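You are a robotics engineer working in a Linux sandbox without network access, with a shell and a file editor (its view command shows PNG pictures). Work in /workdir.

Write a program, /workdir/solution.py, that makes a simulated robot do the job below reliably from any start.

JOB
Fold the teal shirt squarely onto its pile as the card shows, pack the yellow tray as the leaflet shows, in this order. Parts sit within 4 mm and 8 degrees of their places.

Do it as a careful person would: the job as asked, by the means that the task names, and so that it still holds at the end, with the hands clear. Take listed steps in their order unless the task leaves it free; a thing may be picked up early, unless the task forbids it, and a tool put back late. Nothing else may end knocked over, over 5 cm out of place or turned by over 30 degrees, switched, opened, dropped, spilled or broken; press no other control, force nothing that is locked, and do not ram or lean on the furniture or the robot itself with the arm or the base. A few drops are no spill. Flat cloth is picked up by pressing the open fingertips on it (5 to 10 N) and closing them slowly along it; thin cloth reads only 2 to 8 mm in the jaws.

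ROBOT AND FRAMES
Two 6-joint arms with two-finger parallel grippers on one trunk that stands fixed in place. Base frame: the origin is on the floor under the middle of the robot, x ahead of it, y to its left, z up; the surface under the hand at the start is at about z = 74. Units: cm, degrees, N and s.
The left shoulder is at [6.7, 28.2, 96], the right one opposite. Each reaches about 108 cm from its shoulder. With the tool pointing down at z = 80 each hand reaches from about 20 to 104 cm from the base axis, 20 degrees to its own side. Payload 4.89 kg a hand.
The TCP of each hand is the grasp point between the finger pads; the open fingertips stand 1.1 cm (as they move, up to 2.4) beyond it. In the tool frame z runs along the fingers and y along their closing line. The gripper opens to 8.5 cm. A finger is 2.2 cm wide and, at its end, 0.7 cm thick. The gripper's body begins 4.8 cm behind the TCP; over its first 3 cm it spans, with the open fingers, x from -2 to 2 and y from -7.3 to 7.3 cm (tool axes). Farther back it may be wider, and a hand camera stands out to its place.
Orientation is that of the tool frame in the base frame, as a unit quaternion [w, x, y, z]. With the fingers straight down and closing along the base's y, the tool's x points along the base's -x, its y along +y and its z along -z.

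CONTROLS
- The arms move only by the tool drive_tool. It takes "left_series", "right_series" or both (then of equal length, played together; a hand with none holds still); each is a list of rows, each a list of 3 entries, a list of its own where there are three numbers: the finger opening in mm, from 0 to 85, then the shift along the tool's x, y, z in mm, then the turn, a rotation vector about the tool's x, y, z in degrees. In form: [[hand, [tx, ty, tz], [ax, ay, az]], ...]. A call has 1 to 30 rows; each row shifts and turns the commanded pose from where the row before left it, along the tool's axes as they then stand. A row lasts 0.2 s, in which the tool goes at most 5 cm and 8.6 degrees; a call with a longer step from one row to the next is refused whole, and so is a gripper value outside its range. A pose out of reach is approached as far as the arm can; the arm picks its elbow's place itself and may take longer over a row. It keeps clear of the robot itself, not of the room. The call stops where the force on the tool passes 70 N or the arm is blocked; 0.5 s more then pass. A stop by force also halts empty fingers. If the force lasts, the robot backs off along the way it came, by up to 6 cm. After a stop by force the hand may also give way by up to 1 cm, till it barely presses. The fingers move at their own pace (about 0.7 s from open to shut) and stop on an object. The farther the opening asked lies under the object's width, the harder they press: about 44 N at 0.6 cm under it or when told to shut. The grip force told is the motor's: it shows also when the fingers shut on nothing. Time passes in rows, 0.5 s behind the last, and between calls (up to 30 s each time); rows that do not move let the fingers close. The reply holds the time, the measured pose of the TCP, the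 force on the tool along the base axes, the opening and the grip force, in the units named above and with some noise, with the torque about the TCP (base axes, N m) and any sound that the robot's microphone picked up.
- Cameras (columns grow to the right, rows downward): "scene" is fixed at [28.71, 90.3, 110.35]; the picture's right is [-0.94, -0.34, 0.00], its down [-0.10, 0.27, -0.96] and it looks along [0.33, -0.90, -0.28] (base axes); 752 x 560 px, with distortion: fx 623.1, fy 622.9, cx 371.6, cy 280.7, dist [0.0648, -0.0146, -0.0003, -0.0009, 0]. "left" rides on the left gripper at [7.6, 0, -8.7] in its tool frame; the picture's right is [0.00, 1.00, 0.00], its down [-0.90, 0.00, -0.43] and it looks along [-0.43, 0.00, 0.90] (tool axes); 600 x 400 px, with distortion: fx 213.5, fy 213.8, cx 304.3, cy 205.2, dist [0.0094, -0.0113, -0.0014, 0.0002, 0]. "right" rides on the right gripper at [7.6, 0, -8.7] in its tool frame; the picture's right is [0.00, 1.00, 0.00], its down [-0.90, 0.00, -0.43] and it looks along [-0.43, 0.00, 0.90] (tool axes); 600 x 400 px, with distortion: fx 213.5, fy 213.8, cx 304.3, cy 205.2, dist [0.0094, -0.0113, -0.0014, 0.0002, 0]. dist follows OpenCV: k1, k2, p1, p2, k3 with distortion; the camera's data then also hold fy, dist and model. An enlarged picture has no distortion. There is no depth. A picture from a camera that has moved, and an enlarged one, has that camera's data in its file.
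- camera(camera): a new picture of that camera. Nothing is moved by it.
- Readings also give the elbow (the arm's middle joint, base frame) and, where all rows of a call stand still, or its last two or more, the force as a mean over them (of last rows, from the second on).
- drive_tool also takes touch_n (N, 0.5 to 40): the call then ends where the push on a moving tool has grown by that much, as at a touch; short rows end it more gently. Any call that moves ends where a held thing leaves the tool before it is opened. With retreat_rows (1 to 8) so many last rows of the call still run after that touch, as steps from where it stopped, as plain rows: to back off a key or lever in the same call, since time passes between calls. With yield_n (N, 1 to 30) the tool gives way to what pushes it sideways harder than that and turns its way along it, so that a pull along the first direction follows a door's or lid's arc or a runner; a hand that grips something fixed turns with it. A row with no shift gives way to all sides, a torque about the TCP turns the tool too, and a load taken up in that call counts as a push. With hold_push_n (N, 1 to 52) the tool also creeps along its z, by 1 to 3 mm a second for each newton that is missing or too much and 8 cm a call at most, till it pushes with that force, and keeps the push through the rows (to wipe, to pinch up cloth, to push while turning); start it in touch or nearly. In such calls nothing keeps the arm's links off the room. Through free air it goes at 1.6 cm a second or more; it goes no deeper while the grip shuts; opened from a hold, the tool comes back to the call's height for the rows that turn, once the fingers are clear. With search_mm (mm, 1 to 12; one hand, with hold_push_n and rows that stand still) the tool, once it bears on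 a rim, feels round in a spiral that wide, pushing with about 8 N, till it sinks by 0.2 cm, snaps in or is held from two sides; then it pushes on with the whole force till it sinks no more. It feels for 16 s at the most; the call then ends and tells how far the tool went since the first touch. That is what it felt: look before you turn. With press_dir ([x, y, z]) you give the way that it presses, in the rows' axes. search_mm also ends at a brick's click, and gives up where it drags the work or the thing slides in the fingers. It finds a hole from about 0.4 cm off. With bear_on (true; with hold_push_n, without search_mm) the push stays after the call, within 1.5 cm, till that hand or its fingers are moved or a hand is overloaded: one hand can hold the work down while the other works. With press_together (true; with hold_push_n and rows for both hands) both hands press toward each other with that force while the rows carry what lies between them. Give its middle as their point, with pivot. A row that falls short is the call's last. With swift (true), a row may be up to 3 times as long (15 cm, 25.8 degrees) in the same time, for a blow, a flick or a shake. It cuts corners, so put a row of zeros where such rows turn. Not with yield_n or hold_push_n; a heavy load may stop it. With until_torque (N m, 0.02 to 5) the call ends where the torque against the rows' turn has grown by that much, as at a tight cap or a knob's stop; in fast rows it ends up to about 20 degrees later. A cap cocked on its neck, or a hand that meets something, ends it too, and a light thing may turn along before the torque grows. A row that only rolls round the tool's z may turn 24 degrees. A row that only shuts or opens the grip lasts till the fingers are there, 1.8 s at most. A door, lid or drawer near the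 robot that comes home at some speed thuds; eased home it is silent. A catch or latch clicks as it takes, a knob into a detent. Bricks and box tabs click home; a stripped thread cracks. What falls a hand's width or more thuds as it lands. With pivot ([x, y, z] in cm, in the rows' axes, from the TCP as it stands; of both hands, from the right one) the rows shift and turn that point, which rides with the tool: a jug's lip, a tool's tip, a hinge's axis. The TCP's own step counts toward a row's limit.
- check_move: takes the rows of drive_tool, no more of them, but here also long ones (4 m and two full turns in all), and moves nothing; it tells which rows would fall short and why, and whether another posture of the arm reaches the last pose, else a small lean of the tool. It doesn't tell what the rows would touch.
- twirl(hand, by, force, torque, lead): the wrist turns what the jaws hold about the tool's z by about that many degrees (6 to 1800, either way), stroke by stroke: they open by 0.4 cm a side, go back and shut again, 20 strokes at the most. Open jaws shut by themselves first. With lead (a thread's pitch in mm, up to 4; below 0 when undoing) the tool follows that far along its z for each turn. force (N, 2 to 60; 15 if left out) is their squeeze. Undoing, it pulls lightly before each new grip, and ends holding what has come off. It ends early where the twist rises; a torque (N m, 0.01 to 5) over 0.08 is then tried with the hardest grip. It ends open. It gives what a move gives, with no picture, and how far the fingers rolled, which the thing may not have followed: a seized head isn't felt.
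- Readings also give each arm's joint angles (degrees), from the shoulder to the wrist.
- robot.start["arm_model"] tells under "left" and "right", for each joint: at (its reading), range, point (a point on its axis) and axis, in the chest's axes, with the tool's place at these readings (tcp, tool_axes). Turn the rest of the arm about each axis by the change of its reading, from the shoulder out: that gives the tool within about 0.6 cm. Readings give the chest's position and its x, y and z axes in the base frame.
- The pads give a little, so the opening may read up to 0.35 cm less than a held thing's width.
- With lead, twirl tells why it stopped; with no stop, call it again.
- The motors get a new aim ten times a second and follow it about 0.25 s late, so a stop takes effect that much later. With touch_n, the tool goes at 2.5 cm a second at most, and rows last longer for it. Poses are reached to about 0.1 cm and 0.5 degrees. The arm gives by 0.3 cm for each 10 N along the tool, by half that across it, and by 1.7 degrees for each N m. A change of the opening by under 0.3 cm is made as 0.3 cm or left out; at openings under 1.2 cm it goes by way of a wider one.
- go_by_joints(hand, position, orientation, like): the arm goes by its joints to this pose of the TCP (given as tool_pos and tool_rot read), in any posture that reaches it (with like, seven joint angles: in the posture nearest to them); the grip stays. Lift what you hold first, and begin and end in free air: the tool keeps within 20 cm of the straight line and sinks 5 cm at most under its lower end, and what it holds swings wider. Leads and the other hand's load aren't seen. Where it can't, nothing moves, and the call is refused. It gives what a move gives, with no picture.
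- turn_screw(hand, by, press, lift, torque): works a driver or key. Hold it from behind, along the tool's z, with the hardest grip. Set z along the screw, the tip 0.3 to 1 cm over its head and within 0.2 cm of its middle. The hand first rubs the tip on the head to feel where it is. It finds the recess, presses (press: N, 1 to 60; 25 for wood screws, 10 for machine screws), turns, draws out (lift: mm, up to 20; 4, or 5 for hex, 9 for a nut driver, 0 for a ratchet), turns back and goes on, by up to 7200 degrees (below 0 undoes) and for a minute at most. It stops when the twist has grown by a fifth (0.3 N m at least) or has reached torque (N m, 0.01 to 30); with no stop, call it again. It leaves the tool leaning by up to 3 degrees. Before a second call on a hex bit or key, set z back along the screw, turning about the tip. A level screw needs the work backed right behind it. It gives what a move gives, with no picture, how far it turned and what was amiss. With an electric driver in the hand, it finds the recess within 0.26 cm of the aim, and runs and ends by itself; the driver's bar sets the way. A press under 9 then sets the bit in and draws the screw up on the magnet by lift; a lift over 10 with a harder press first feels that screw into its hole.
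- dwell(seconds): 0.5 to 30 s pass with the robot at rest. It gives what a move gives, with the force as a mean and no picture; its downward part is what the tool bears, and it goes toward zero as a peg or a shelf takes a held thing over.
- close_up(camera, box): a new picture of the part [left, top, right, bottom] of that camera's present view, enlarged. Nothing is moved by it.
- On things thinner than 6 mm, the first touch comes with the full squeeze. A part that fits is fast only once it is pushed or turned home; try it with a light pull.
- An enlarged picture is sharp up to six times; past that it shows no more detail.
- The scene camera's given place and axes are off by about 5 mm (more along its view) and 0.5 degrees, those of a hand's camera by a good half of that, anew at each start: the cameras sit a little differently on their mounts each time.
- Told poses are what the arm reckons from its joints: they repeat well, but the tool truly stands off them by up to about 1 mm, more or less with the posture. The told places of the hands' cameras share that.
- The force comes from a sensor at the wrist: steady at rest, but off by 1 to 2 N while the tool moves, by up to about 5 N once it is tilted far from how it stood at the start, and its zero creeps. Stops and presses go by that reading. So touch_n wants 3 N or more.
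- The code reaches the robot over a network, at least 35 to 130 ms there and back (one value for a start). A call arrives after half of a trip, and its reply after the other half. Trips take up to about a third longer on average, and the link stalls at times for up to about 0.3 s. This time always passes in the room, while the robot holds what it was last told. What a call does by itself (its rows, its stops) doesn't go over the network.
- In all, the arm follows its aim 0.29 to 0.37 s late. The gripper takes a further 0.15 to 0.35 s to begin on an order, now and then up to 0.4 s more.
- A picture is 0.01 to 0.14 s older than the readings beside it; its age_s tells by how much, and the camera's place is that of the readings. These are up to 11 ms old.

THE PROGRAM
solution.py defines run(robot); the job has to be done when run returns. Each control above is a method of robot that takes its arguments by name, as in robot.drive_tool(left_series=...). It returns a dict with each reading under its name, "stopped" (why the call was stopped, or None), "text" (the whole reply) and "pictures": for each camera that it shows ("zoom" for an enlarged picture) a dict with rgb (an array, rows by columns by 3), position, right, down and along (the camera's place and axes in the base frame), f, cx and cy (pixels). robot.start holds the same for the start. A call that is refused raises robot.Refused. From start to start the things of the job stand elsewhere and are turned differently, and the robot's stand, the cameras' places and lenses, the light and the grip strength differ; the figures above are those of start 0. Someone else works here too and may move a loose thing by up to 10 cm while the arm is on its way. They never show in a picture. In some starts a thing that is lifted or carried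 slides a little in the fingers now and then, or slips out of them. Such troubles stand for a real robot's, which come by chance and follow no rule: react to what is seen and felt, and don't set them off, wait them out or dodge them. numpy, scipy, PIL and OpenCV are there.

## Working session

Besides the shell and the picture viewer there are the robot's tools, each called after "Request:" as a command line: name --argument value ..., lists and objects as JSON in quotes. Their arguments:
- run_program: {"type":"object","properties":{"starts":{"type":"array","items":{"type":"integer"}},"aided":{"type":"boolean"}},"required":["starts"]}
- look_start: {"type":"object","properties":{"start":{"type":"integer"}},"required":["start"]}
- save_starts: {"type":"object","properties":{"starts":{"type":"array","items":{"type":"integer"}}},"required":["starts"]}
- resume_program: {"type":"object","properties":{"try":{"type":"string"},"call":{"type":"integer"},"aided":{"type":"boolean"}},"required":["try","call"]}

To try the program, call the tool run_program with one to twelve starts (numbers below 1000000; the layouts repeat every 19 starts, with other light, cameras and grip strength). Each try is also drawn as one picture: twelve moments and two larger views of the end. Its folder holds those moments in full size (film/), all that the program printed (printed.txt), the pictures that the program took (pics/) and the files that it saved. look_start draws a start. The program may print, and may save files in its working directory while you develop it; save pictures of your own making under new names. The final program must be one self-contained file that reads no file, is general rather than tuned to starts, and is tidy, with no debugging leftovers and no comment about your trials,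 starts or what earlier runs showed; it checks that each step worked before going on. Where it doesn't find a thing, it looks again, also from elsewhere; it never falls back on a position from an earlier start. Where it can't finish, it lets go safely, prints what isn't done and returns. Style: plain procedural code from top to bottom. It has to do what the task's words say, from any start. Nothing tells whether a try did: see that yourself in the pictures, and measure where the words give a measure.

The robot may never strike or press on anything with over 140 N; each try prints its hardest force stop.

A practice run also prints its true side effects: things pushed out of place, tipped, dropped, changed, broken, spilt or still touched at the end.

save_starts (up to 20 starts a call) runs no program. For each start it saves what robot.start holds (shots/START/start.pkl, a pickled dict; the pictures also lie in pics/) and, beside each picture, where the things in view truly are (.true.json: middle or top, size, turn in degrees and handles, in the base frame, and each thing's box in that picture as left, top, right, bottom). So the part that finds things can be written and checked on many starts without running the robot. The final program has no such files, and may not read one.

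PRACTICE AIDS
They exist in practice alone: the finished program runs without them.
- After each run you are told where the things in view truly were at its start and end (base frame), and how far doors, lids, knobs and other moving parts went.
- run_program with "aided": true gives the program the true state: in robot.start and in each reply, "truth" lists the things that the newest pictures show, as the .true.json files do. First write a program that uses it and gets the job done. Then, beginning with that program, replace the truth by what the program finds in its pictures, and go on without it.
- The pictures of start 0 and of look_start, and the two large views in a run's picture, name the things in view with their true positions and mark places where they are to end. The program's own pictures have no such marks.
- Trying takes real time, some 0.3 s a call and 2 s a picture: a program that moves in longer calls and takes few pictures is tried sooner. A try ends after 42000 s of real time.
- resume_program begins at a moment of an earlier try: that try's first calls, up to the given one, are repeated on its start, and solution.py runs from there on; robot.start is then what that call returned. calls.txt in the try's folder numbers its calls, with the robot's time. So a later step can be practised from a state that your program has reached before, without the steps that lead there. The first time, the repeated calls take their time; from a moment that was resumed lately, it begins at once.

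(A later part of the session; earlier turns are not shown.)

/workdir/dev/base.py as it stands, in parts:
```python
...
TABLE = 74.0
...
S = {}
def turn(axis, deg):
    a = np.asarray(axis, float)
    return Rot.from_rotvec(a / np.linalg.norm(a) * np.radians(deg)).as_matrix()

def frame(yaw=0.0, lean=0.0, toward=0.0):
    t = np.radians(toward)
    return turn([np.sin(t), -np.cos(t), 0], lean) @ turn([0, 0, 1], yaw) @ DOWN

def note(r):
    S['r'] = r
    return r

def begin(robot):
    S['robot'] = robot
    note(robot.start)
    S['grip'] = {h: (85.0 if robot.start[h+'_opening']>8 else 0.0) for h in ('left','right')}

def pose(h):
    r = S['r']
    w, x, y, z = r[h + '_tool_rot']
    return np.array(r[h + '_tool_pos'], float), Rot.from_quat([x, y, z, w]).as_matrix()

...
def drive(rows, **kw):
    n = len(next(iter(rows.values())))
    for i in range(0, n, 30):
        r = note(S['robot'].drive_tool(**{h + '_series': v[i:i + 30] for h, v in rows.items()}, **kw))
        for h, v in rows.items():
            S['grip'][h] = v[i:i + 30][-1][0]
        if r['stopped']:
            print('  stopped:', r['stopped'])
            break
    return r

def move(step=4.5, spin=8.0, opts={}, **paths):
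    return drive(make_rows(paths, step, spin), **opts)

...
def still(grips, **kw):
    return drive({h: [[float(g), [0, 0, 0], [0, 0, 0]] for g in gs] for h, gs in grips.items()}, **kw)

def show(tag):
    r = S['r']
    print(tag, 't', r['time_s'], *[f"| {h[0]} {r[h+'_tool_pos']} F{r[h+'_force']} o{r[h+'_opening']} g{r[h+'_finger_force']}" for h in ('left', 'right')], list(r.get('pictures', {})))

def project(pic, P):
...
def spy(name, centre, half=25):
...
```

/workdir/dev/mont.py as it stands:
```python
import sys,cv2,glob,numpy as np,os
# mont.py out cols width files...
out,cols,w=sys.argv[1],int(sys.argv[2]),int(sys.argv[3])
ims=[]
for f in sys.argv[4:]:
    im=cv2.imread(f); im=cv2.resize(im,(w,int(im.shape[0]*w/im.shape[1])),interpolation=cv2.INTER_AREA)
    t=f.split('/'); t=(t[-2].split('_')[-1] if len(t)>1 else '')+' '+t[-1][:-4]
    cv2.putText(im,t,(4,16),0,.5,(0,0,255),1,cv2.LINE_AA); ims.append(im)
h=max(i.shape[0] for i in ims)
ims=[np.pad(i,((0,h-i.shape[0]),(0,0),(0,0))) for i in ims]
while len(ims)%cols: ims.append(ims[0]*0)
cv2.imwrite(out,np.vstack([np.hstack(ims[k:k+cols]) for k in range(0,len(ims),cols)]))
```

View /workdir/tmp/m.png

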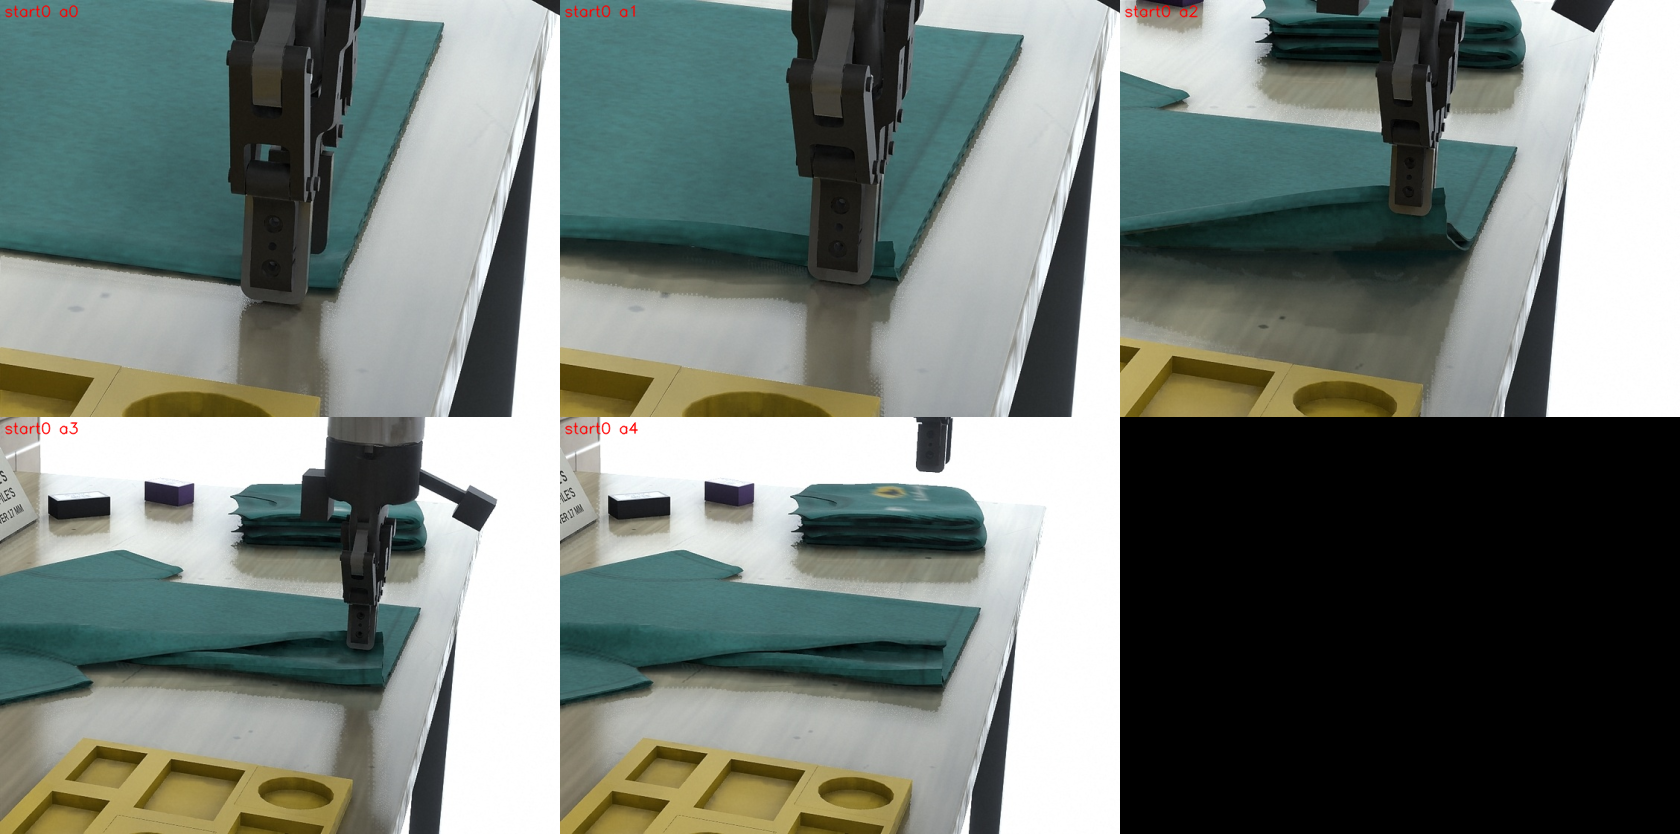

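```bash
cd /workdir/dev; which gcc g++ cc; cat >> base.py <<'E'

def overhead(pic, box, z=TABLE, res=0.1):
    """Picture redrawn as a map of the level z; rows grow with x, columns with y."""
    xs = np.arange(box[0], box[1], res); ys = np.arange(box[2], box[3], res)
    X, Y = np.meshgrid(xs, ys, indexing='ij')
    uv = np.nan_to_num(project(pic, np.stack([X, Y, np.full_like(X, z)], -1)), nan=-9).astype(np.float32)
    return cv2.remap(pic['rgb'], uv[..., 0], uv[..., 1], cv2.INTER_CUBIC)
E
cat > /workdir/tmp/t.py <<'E'
import sys; sys.path.insert(0,'/workdir/dev')
from base import *
ims=[]
for i,(xc,yc) in [(1,(77.4,-10)),(7,(67.4,-10))]:
    s=pickle.load(open(f'/workdir/shots/{i}/start.pkl','rb'))
    box=[xc-35,xc+30,yc-55,yc+35]
    im=overhead(s['pictures']['right'],box,74.3,0.1)
    for x in range(-35,30,5): cv2.line(im,(0,(x+35)*10),(900,(x+35)*10),(255,0,0) if x==0 else (90,90,90),1); cv2.putText(im,str(x),(2,(x+35)*10),0,.4,(255,0,0))
    for y in range(-55,35,5): cv2.line(im,((y+55)*10,0),((y+55)*10,650),(255,0,0) if y==0 else (90,90,90),1); cv2.putText(im,str(y),((y+55)*10,12),0,.4,(255,0,0))
    ims.append(im)
cv2.imwrite('/workdir/tmp/m.png',np.hstack(ims)[:,:,::-1])
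E
python3 /workdir/tmp/t.py
```

```text
which: no gcc in (/usr/local/sbin:/usr/local/bin:/usr/sbin:/usr/bin:/sbin:/bin)
which: no g++ in (/usr/local/sbin:/usr/local/bin:/usr/sbin:/usr/bin:/sbin:/bin)
which: no cc in (/usr/local/sbin:/usr/local/bin:/usr/sbin:/usr/bin:/sbin:/bin)
```

View /workdir/tmp/m.png

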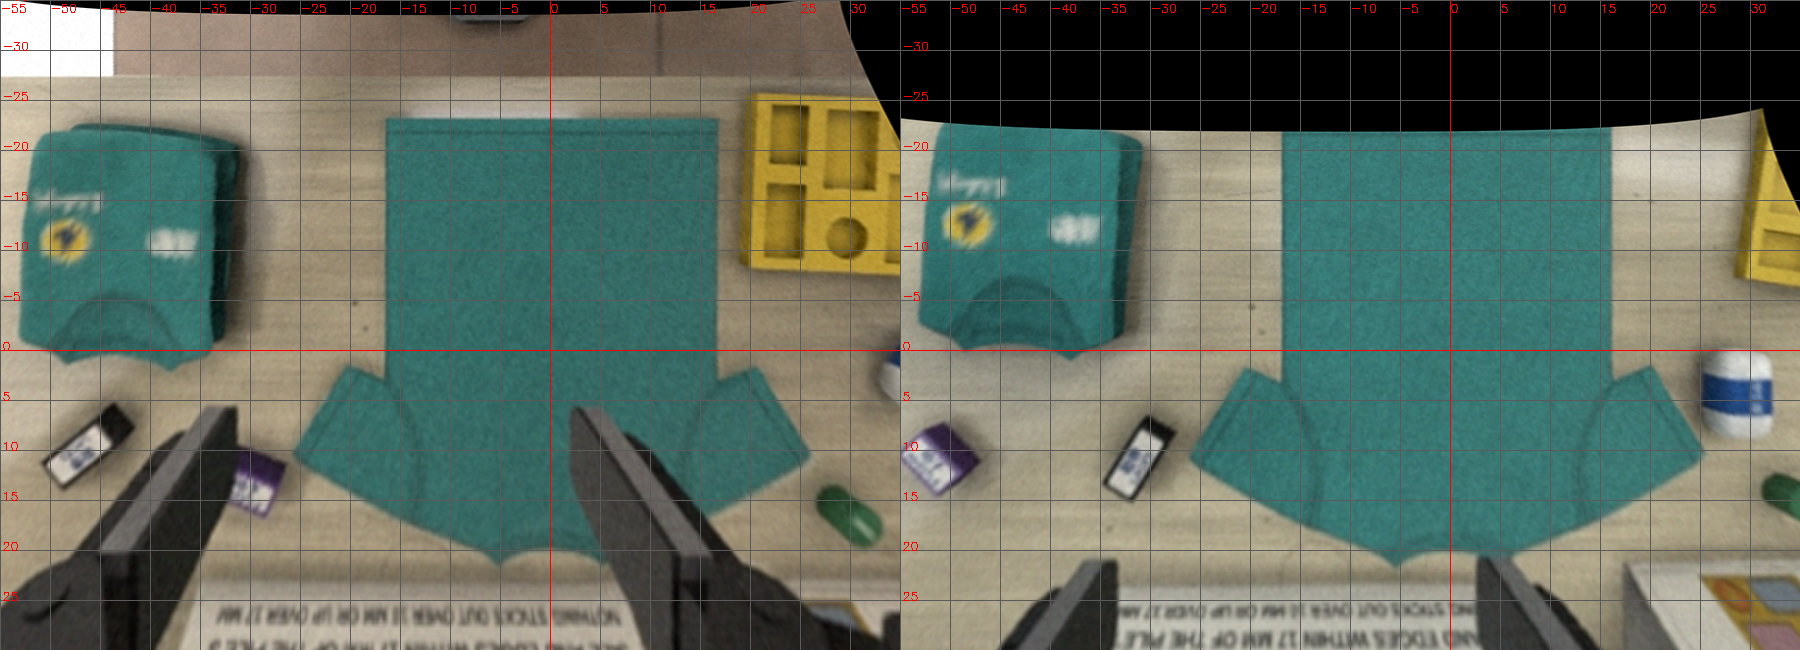

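```bash
cd /workdir/dev; cat > kin.py <<'E'
from base import *
from scipy.optimize import least_squares
M=pickle.load(open('/workdir/shots/0/start.pkl','rb'))['arm_model']
def fk(h,q):
    m=M[h]; R=np.eye(3); t=np.array([0,0,96.]); pts=[]; axes=[]
    for i in range(7):
        p=np.array(m['point'][i]); a=np.array(m['axis'][i])
        pts.append(R@p+t); axes.append(R@a)
        if i==2: continue
        Ri=turn(a,q[i]-m['at'][i]); t=t+R@(p-Ri@p); R=R@Ri
    return R@np.array(m['tcp'])+t, R@np.array(m['tool_axes']).T, pts, axes
def ik(h,p,R,q0=None):
    m=M[h]; q0=np.array(m['at'] if q0 is None else q0,float); idx=[0,1,3,4,5,6]
    lo=np.array(m['range'])[idx,0]; hi=np.array(m['range'])[idx,1]
    def f(x):
        q=np.zeros(7); q[idx]=x; a,B,_,_=fk(h,q)
        return np.r_[a-p, 20*Rot.from_matrix(B.T@R).as_rotvec()]
    r=least_squares(f,np.clip(q0[idx],lo+.1,hi-.1),bounds=(lo,hi),xtol=1e-5,ftol=1e-5)
    q=np.zeros(7); q[idx]=r.x
    return q,np.linalg.norm(r.fun)
def caps(h,q):
    p,R,pts,ax=fk(h,q)
    w=p-R[:,2]*24.2
    e=pts[3]; w1=pts[4]; w2=pts[5]
    return [(e,w1,5.0),(w1,w2,4.8),(w2,w,4.8),(w,p-R[:,2]*9,4.6),(p-R[:,2]*7+R[:,1]*4,p-R[:,2]*7-R[:,1]*4,2.5),(p-R[:,2]*8,p+R[:,2]*1,1.6),(p+R@[7.6,0,-8.7],p+R@[4,0,-12],2.2),(pts[1],e+(pts[1]-pts[0]),6.0)]
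def gap(qa,qb):
    A,B=caps('left',qa),caps('right',qb); t=np.linspace(0,1,25)[:,None]; best=(99,)
    for i,(a,b,r) in enumerate(A):
        for j,(c,d,s) in enumerate(B):
            D=np.linalg.norm((a+(b-a)*t)[:,None]-(c+(d-c)*t)[None],axis=2).min()-r-s
            best=min(best,(round(D,1),i,j))
    return best
LAY=[(62.4,-15),(77.4,-10),(77.4,0),(67.4,5),(77.4,-15),(82.4,-15),(77.4,5),(67.4,-10),(75.2,-4.1),(82.4,-5),(75.2,6.5),(67.4,0),(62.4,0),(79.7,-9.3),(72.4,-15)]
BASE={'left':np.array([6,42.]),'right':np.array([6,-42.])}
E
cat > /workdir/tmp/t.py <<'E'
import sys; sys.path.insert(0,'/workdir/dev')
from kin import *
for xc,yc in LAY:
  for side in (1,-1):
    out=[]
    for hs,hh in (('left','right'),('right','left')):
        res=[]
        for lean in (0,10,20,30,40):
            ok=True; g=(99,)
            for a in (0,90,180):
                c,s=np.cos(np.radians(a)),np.sin(np.radians(a))
                ps=np.array([xc+10,yc+side*(9+15*c),76.5+12*s]); ph=np.array([xc-21,yc+side*(9+6.6*c),76.5+5*s])
                q1,e1=ik(hs,ps,frame(0,lean,0)); q2,e2=ik(hh,ph,frame())
                ok&=e1<.05 and e2<.05 and q1[3]>15
                g=min(g,gap(*((q1,q2) if hs=='left' else (q2,q1))))
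            if ok: res=[lean,g]; break
        out.append((hs,res))
    print(xc,yc,side,out)
E
time python3 /workdir/tmp/t.py | sed 's/np.float64//g'
```

```text
62.4 -15 1 [('left', [0, ((10.7), 7, 2)]), ('right', [0, ((11.8), 2, 7)])]
62.4 -15 -1 [('left', []), ('right', [0, ((8.8), 1, 7)])]
77.4 -10 1 [('left', [30, ((1.7), 1, 2)]), ('right', [30, ((1.6), 2, 1)])]
77.4 -10 -1 [('left', []), ('right', [0, ((4.4), 1, 7)])]
77.4 0 1 [('left', [10, ((5.9), 0, 2)]), ('right', [])]
77.4 0 -1 [('left', []), ('right', [10, ((5.9), 2, 0)])]
67.4 5 1 [('left', [0, ((9.1), 0, 2)]), ('right', [])]
67.4 5 -1 [('left', [10, ((9.3), 1, 2)]), ('right', [0, ((9.1), 2, 7)])]
77.4 -15 1 [('left', []), ('right', [20, ((4.5), 2, 1)])]
77.4 -15 -1 [('left', []), ('right', [0, ((3.5), 2, 0)])]
82.4 -15 1 [('left', []), ('right', [30, ((1.3), 2, 1)])]
82.4 -15 -1 [('left', []), ('right', [10, ((1.3), 2, 0)])]
77.4 5 1 [('left', [10, ((4.8), 0, 2)]), ('right', [])]
77.4 5 -1 [('left', [40, ((-0.5), 1, 3)]), ('right', [20, ((4.6), 2, 1)])]
67.4 -10 1 [('left', [10, ((9.2), 1, 2)]), ('right', [0, ((8.8), 2, 7)])]
67.4 -10 -1 [('left', []), ('right', [0, ((8.2), 2, 0)])]
75.2 -4.1 1 [('left', [10, ((7.3), 0, 2)]), ('right', [40, ((-0.4), 3, 1)])]
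75.2 -4.1 -1 [('left', []), ('right', [0, ((5.3), 2, 7)])]
82.4 -5 1 [('left', [40, ((-1.0), 1, 3)]), ('right', [])]
82.4 -5 -1 [('left', []), ('right', [20, ((2.9), 2, 0)])]
75.2 6.5 1 [('left', [0, ((5.6), 7, 2)]), ('right', [])]
75.2 6.5 -1 [('left', [30, ((1.8), 1, 2)]), ('right', [20, ((4.8), 2, 1)])]
67.4 0 1 [('left', [0, ((9.7), 7, 2)]), ('right', [20, ((5.8), 2, 1)])]
67.4 0 -1 [('left', [20, ((5.8), 1, 2)]), ('right', [0, ((9.7), 2, 7)])]
62.4 0 1 [('left', [0, ((11.6), 0, 2)]), ('right', [10, ((9.6), 2, 1)])]
62.4 0 -1 [('left', [10, ((9.6), 1, 2)]), ('right', [0, ((11.6), 2, 0)])]
79.7 -9.3 1 [('left', [40, ((-0.7), 1, 3)]), ('right', [40, ((-0.8), 3, 1)])]
79.7 -9.3 -1 [('left', []), ('right', [10, ((3.3), 2, 0)])]
72.4 -15 1 [('left', [30, ((2.1), 1, 2)]), ('right', [10, ((7.7), 2, 0)])]
72.4 -15 -1 [('left', []), ('right', [0, ((5.6), 2, 0)])]
real	0m16.382s
user	0m16.357s
sys	0m0.068s
```

```bash
cd /workdir/dev; cat >> base.py <<'E'

def snap(h):
    return note(S['robot'].camera(camera=h))['pictures'][h]

def truth(name='teal'):
    return [t for t in S['r'].get('truth', []) if name in t['name']]

def topview(name, h, c, size=30, z=TABLE + .5):
    pic = snap(h)
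    im = overhead(pic, [c[0] - size, c[0] + size, c[1] - size, c[1] + size], z, 0.1)
    for k in range(-size, size + 1, 10):
        for j in range(-size, size + 1, 10):
            cv2.drawMarker(im, ((j + size) * 10, (k + size) * 10), (255, 0, 0), cv2.MARKER_CROSS, 8)
    cv2.imwrite(name + '.jpg', im[:, :, ::-1])
    print(name, truth())
E
cat > e2.py <<'E'
def pinch(spots, width=40, force=7):
    """spots: hand -> (xy, R, z)"""
    move(**{h: [([*p, z + 6.5], R, width), ([*p, z + 2.6], R)] for h, (p, R, z) in spots.items()}, step=4)
    still({h: [width] * 2 + list(np.linspace(width, 0, 7)) + [0] * 2 for h in spots}, hold_push_n=force); show('pinch')

def side_fold(c, side, hs, hh):
    xc, yc = c
    F = frame()
    grabs = {hs: (10.0, 24.0), hh: (-21.0, 15.6)}
    move(**{h: [([xc + u, yc + side * v, 90], F, 40)] for h, (u, v) in grabs.items()})
    pinch({h: ((xc + u, yc + side * v), F, TABLE) for h, (u, v) in grabs.items()})
    spy(f'b{side+1}0', [xc, yc, 76], 30)
    paths = {}
    for h, (u, v) in grabs.items():
        r = v - 8.6
        paths[h] = [([xc + u, yc + side * (8.6 + (r - 0.6) * np.cos(a)), 76.8 + 0.8 * a / np.pi + 0.62 * r * np.sin(a)], F) for a in np.linspace(0, np.pi, 17)[1:]]
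    move(**{h: p[:8] for h, p in paths.items()})
    spy(f'b{side+1}1', [xc, yc, 76], 30)
    move(**{h: p[8:] for h, p in paths.items()}); show('over')
    spy(f'b{side+1}2', [xc, yc, 76], 30)
    still({h: [30] for h in grabs})
    move(left=[(pose('left')[0] + [0, 0, 12], F), ([xc - 5, yc + 35, 100], F, 85)], right=[(pose('right')[0] + [0, 0, 12], F), ([xc - 5, yc - 10, 108], F, 85)])
    spy(f'b{side+1}3', [xc, yc, 76], 30)
    topview(f'b{side+1}4', 'right', c)

def run(robot):
    import time
    t0=time.time()
    begin(robot); S['scene']=robot.start['pictures']['scene']
    c=truth()[0]['centre'][:2]
    side_fold(c,1,'left','right')
    side_fold(c,-1,'right','left')
    print(time.time()-t0)
E
cat base.py e2.py > ../solution.py
```

```text
(no output)
```

Request:
run_program --starts '[0]' --aided true

```text
start 0: the program crashed; ended at 22 s after 12 calls; force stops 0; side effects: none; picture: runs/005_start0/film.png
truly, at the start (base frame, cm): teal sports shirt middle [62.4, -15.0, 74.2], its own corners (two of the hem, then the upper outer ends) [[39.2, -31.7, 74.2], [39.3, 1.6, 74.2], [73.9, 10.2, 74.3], [73.9, -40.3, 74.3]], the middle of its top edge [82.7, -15.0, 74.2], 100% lying open; sports tray middle [47.6, 21.1, 74.6], turned -91.0 degrees; sock roll middle [68.7, 17.0, 75.7], turned 85.0 degrees; wristband middle [74.2, 30.7, 75.6], turned 71.0 degrees; pin tin middle [63.1, 26.2, 75.3], turned -34.0 degrees; swim cap box middle [63.9, 42.2, 75.3], turned 37.0 degrees; lace packet middle [82.4, -56.7, 75.2], turned 41.0 degrees; whistle box middle [74.0, -67.8, 75.3], turned -21.0 degrees; tray leaflet middle [95.1, 19.0, 87.3], turned -91.0 degrees
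truly, at the end (base frame, cm): teal sports shirt middle [62.2, -17.8, 74.4], its own corners (two of the hem, then the upper outer ends) [[39.2, -30.2, 74.2], [39.3, -15.3, 75.8], [72.6, -21.8, 76.4], [74.0, -38.5, 74.2]], the middle of its top edge [82.4, -13.1, 74.2], 74% lying open; sports tray middle [47.6, 21.1, 74.6], turned -91.0 degrees; sock roll middle [68.7, 17.0, 75.7], turned 85.0 degrees; wristband middle [74.2, 30.7, 75.6], turned 71.0 degrees; pin tin middle [63.1, 26.2, 75.3], turned -34.0 degrees; swim cap box middle [63.9, 42.2, 75.3], turned 37.0 degrees; lace packet middle [82.4, -56.7, 75.2], turned 41.0 degrees; whistle box middle [74.0, -67.8, 75.3], turned -21.0 degrees; folding card middle [95.0, -30.0, 87.3], turned -89.0 degrees; folded sports shirt middle [52.5, -58.6, 77.1], turned -78.0 degrees; folded sports shirt middle [52.4, -57.7, 75.0], turned -81.0 degrees
pinch t 13.1 | l [72.43, 8.96, 76.65] F[1.2, -1.1, 5.6] o0.29 g44.3 | r [41.4, 0.59, 76.59] F[0.0, 0.3, 7.1] o0.32 g43.1 []
over t 18.0 | l [72.4, -21.2, 77.65] F[0.0, 0.4, 0.4] o0.29 g43.7 | r [41.39, -12.76, 77.62] F[0.0, -0.5, 0.8] o0.32 g44.0 []
b24 [{'name': 'teal sports shirt', 'centre': [62.2, -17.8, 74.4], 'corners': [[39.2, -30.2, 74.2], [74.0, -38.5, 74.2], [83.9, -7.6, 74.2], [38.9, -6.8, 74.3]], 'top_z': 76.4, 'own_corners': [[39.2, -30.2, 74.2], [39.3, -15.3, 75.8], [72.6, -21.8, 76.4], [74.0, -38.5, 74.2]], 'lies_open': 0.74, 'neck': [82.4, -13.1, 74.2]}]
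Traceback (most recent call last):
  File "solution.py", line 152, in run
    side_fold(c,-1,'right','left')
    ~~~~~~~~~^^^^^^^^^^^^^^^^^^^^^
  File "solution.py", line 130, in side_fold
    move(**{h: [([xc + u, yc + side * v, 90], F, 40)] for h, (u, v) in grabs.items()})
    ~~~~^^^^^^^^^^^^^^^^^^^^^^^^^^^^^^^^^^^^^^^^^^^^^^^^^^^^^^^^^^^^^^^^^^^^^^^^^^^^^^
  File "solution.py", line 65, in move
    return drive(make_rows(paths, step, spin), **opts)
                 ~~~~~~~~~^^^^^^^^^^^^^^^^^^^
  File "solution.py", line 32, in make_rows
    cur = {h: pose(h) + (S['grip'][h],) for h in paths}
              ~~~~^^^
  File "solution.py", line 27, in pose
    w, x, y, z = r[h + '_tool_rot']
                 ~^^^^^^^^^^^^^^^^^
KeyError: 'right_tool_rot'
```

```bash
cd /workdir; d=$(ls -d runs/* | tail -1); python3 dev/mont.py tmp/m.png 4 470 $d/b?[0-3].jpg $d/b?4.jpg; tail -1 $d/calls.txt
```

```text
12 21.5 s camera
```

View /workdir/tmp/m.png

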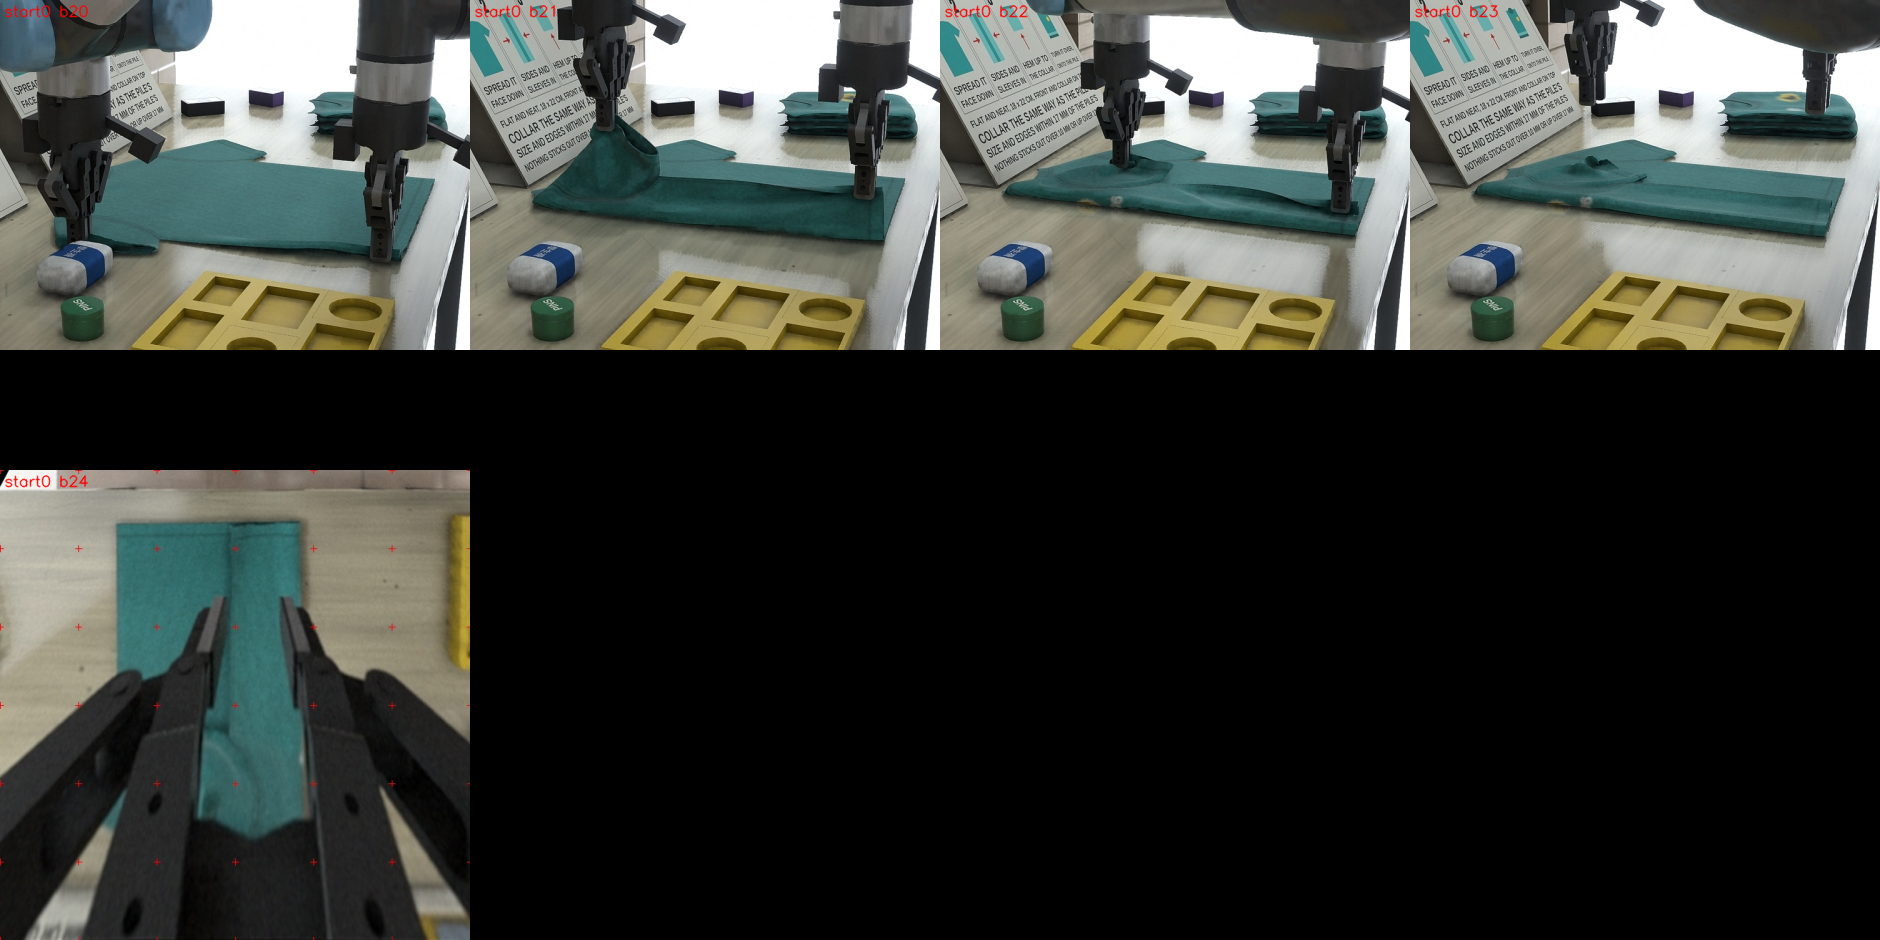

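```bash
cd /workdir; d=$(ls -d runs/* | tail -1); cat $d/calls.txt; cat $d/pics/*_right.json | tail -c 300; ls -la --time-style=full-iso $d $d/pics; python3 dev/mont.py tmp/m.png 2 752 $d/b22.jpg $d/b23.jpg
```

```text
1 2.1 s drive_tool
2 3.7 s drive_tool
3 13.1 s drive_tool
4 13.2 s close_up
5 15.6 s drive_tool
6 15.7 s close_up
7 18.0 s drive_tool
8 18.3 s close_up
9 19.9 s drive_tool
10 21.2 s drive_tool
11 21.3 s close_up
12 21.5 s camera
el": "radial", "age_s": 0.045}{"position": [33.77, -12.73, 98.39], "right": [-0.0047, 1.0, 0.0037], "down": [0.903, 0.0027, 0.4298], "along": [0.4297, 0.0053, -0.903], "f": 213.5, "cx": 304.3, "cy": 205.2, "fy": 213.8, "dist": [0.0094, -0.0113, -0.0014, 0.0002, 0], "model": "radial", "age_s": 0.045}runs/005_start0:
total 1640
drwxr-xr-x 4 agent agent    4096 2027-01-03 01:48:36.493204965 +0000 .
drwxr-xr-x 6 agent agent    4096 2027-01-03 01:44:25.193194366 +0000 ..
-rw-r--r-- 1 agent agent  127531 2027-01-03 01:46:04.949198573 +0000 b20.jpg
-rw-r--r-- 1 agent agent  137295 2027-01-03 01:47:04.017671100 +0000 b21.jpg
-rw-r--r-- 1 agent agent  146400 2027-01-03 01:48:04.279166272 +0000 b22.jpg
-rw-r--r-- 1 agent agent  143347 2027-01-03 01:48:30.649204719 +0000 b23.jpg
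-rw-r--r-- 1 agent agent   76331 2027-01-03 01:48:31.229204743 +0000 b24.jpg
-rw-r--r-- 1 agent agent     229 1970-01-01 00:00:00.000000000 +0000 calls.txt
drwxr-xr-x 2 agent agent    4096 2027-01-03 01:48:36.485204965 +0000 film
-rw-r--r-- 1 agent agent 1004427 1970-01-01 00:00:00.000000000 +0000 film.png
drwxr-xr-x 2 agent agent    4096 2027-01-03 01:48:31.167159754 +0000 pics
-rw-r--r-- 1 agent agent    1556 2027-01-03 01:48:31.229204743 +0000 printed.txt
-rw-r--r-- 1 agent agent    6460 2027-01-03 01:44:25.198495363 +0000 solution.py

runs/005_start0/pics:
total 4016
drwxr-xr-x 2 agent agent   4096 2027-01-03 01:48:31.167159754 +0000 .
drwxr-xr-x 4 agent agent   4096 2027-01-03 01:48:36.493204965 +0000 ..
-rw-r--r-- 1 agent agent    273 1970-01-01 00:00:00.000000000 +0000 000_left.json
-rw-r--r-- 1 agent agent 368403 1970-01-01 00:00:00.000000000 +0000 000_left.png
-rw-r--r-- 1 agent agent    275 1970-01-01 00:00:00.000000000 +0000 000_right.json
-rw-r--r-- 1 agent agent 352495 1970-01-01 00:00:00.000000000 +0000 000_right.png
-rw-r--r-- 1 agent agent    275 1970-01-01 00:00:00.000000000 +0000 000_scene.json
-rw-r--r-- 1 agent agent 557396 1970-01-01 00:00:00.000000000 +0000 000_scene.png
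-rw-r--r-- 1 agent agent    196 1970-01-01 00:00:00.000000000 +0000 005_zoom.json
-rw-r--r-- 1 agent agent 586293 1970-01-01 00:00:00.000000000 +0000 005_zoom.png
-rw-r--r-- 1 agent agent    196 1970-01-01 00:00:00.000000000 +0000 007_zoom.json
-rw-r--r-- 1 agent agent 602676 1970-01-01 00:00:00.000000000 +0000 007_zoom.png
-rw-r--r-- 1 agent agent    196 1970-01-01 00:00:00.000000000 +0000 009_zoom.json
-rw-r--r-- 1 agent agent 622625 1970-01-01 00:00:00.000000000 +0000 009_zoom.png
-rw-r--r-- 1 agent agent    196 1970-01-01 00:00:00.000000000 +0000 013_zoom.json
-rw-r--r-- 1 agent agent 616106 1970-01-01 00:00:00.000000000 +0000 013_zoom.png
-rw-r--r-- 1 agent agent    270 1970-01-01 00:00:00.000000000 +0000 014_right.json
-rw-r--r-- 1 agent agent 342292 1970-01-01 00:00:00.000000000 +0000 014_right.png
```

View /workdir/tmp/m.png

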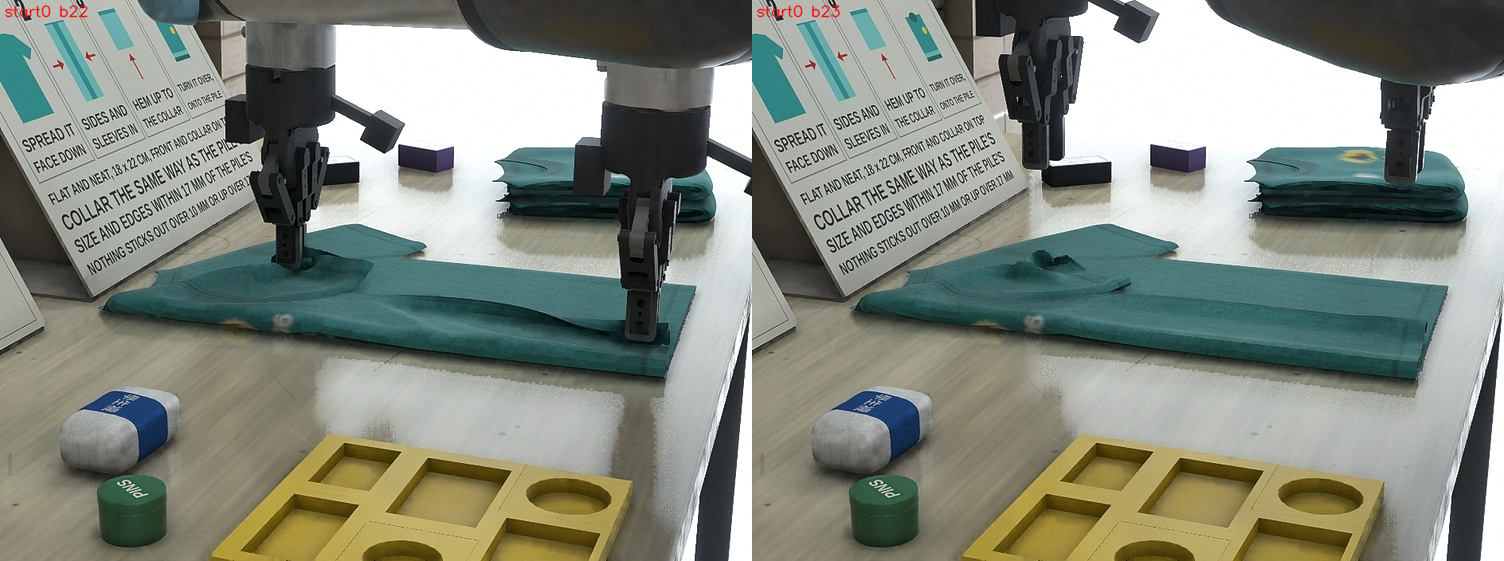

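```bash
cd /workdir/dev; python3 - <<'E'
s=open('base.py').read()
s=s.replace("""def note(r):
    S['r'] = r
    return r""","""def note(r):
    S.setdefault('r', {}).update(r)
    return r""")
s=s.replace("""        if r['stopped']:
            print('  stopped:', r['stopped'])
            break""","""        extra = [l for l in r['text'].split('\\n') if not l.startswith(('time_s', 'left_', 'right_', 'chest', 'left joints allow', 'right joints allow'))]
        if extra: print('  note:', extra)
        if r['stopped']:
            break""")
s+='''
def variant():
    import os
    return int(os.getcwd().split('start')[-1]) // 19
'''
open('base.py','w').write(s)
E
cat > e3.py <<'E'
def pinch(spots, force=7, n=8):
    """spots: hand -> (xy of the resting finger, R, z, sign of the tool's y toward the sweeping finger, width)"""
    move(**{h: [(np.r_[p, z + 6.5] + R[:, 1] * s * w / 20, R, w), (np.r_[p, z + 2.5] + R[:, 1] * s * w / 20, R)] for h, (p, R, z, s, w) in spots.items()}, step=4)
    rows = {h: [[w, [0, 0, 0], [0, 0, 0]]] * 2 + [[w * (1 - (k + 1) / n), [0, -s * (w - 3) / 2 / n, 0], [0, 0, 0]] for k in range(n)] + [[0, [0, 0, 0], [0, 0, 0]]] * 2 for h, (p, R, z, s, w) in spots.items()}
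    drive(rows, hold_push_n=force); show('pinch')

def side_fold(c, side, hs, hh, V):
    xc, yc = c
    F = frame()
    #       u, v, yaw, width, end tilt
    sl = [(9.8, 23.3, 0, 36, 0), (7.8, 21.5, 30, 30, 35), (11.3, 21.3, -60, 30, 0), (9.8, 23.3, 0, 36, 45)][V]
    grabs = {hs: sl, hh: (-21.0, 14.8, 0, 28, [0, 35, 0, 45][V])}
    move(**{h: [([xc + g[0], yc + side * g[1], 90], frame(g[2] * side), g[3])] for h, g in grabs.items()})
    pinch({h: ((xc + g[0], yc + side * g[1]), frame(g[2] * side), TABLE, side, g[3]) for h, g in grabs.items()})
    spy(f'b0', [xc + 10, yc + 22, 75], 10)
    paths = {}
    for h, (u, v, yaw, w, tilt) in grabs.items():
        r = v - 8.6
        paths[h] = []
        for a in np.linspace(0, np.pi, 19)[1:]:
            k = a / np.pi
            R = frame(yaw * side * (1 - 2 * k), tilt * max(0, 2 * k - 1), 90 * side)
            tip = np.array([xc + u, yc + side * (8.6 + (r - 0.3) * np.cos(a)), 74.4 + 0.9 * k + 0.66 * r * np.sin(a)])
            paths[h].append((tip - R[:, 2] * 2.35, R))
    move(**paths); show('over')
    spy(f'b1', [xc + 8, yc, 76], 15)
    move(**{h: [(pose(h)[0] + [0, 0, .3], pose(h)[1], 20), (pose(h)[0] + [0, 0, .6], pose(h)[1], 22), (pose(h)[0] - pose(h)[1][:, 2] * 2 + [0, 0, .6], pose(h)[1]), (pose(h)[0] - pose(h)[1][:, 2] * 4 + [0, 0, .6], pose(h)[1]), (pose(h)[0] - pose(h)[1][:, 2] * 10 + [0, 0, 4], pose(h)[1])] for h in grabs})
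    move(left=[([xc - 5, yc + 35, 100], F, 85)], right=[([xc - 15, yc - 10, 95], F, 85), ([xc - 5, yc, 105], F, 85)])
    spy(f'b2', [xc, yc, 76], 26)
    topview(f'b3', 'right', c, 26)

def run(robot):
    import time
    t0=time.time()
    begin(robot); S['scene']=robot.start['pictures']['scene']
    c=truth()[0]['centre'][:2]
    side_fold(c,1,'left','right',variant())
    print(time.time()-t0)
E
cat base.py e3.py > ../solution.py
```

```text
(no output)
```

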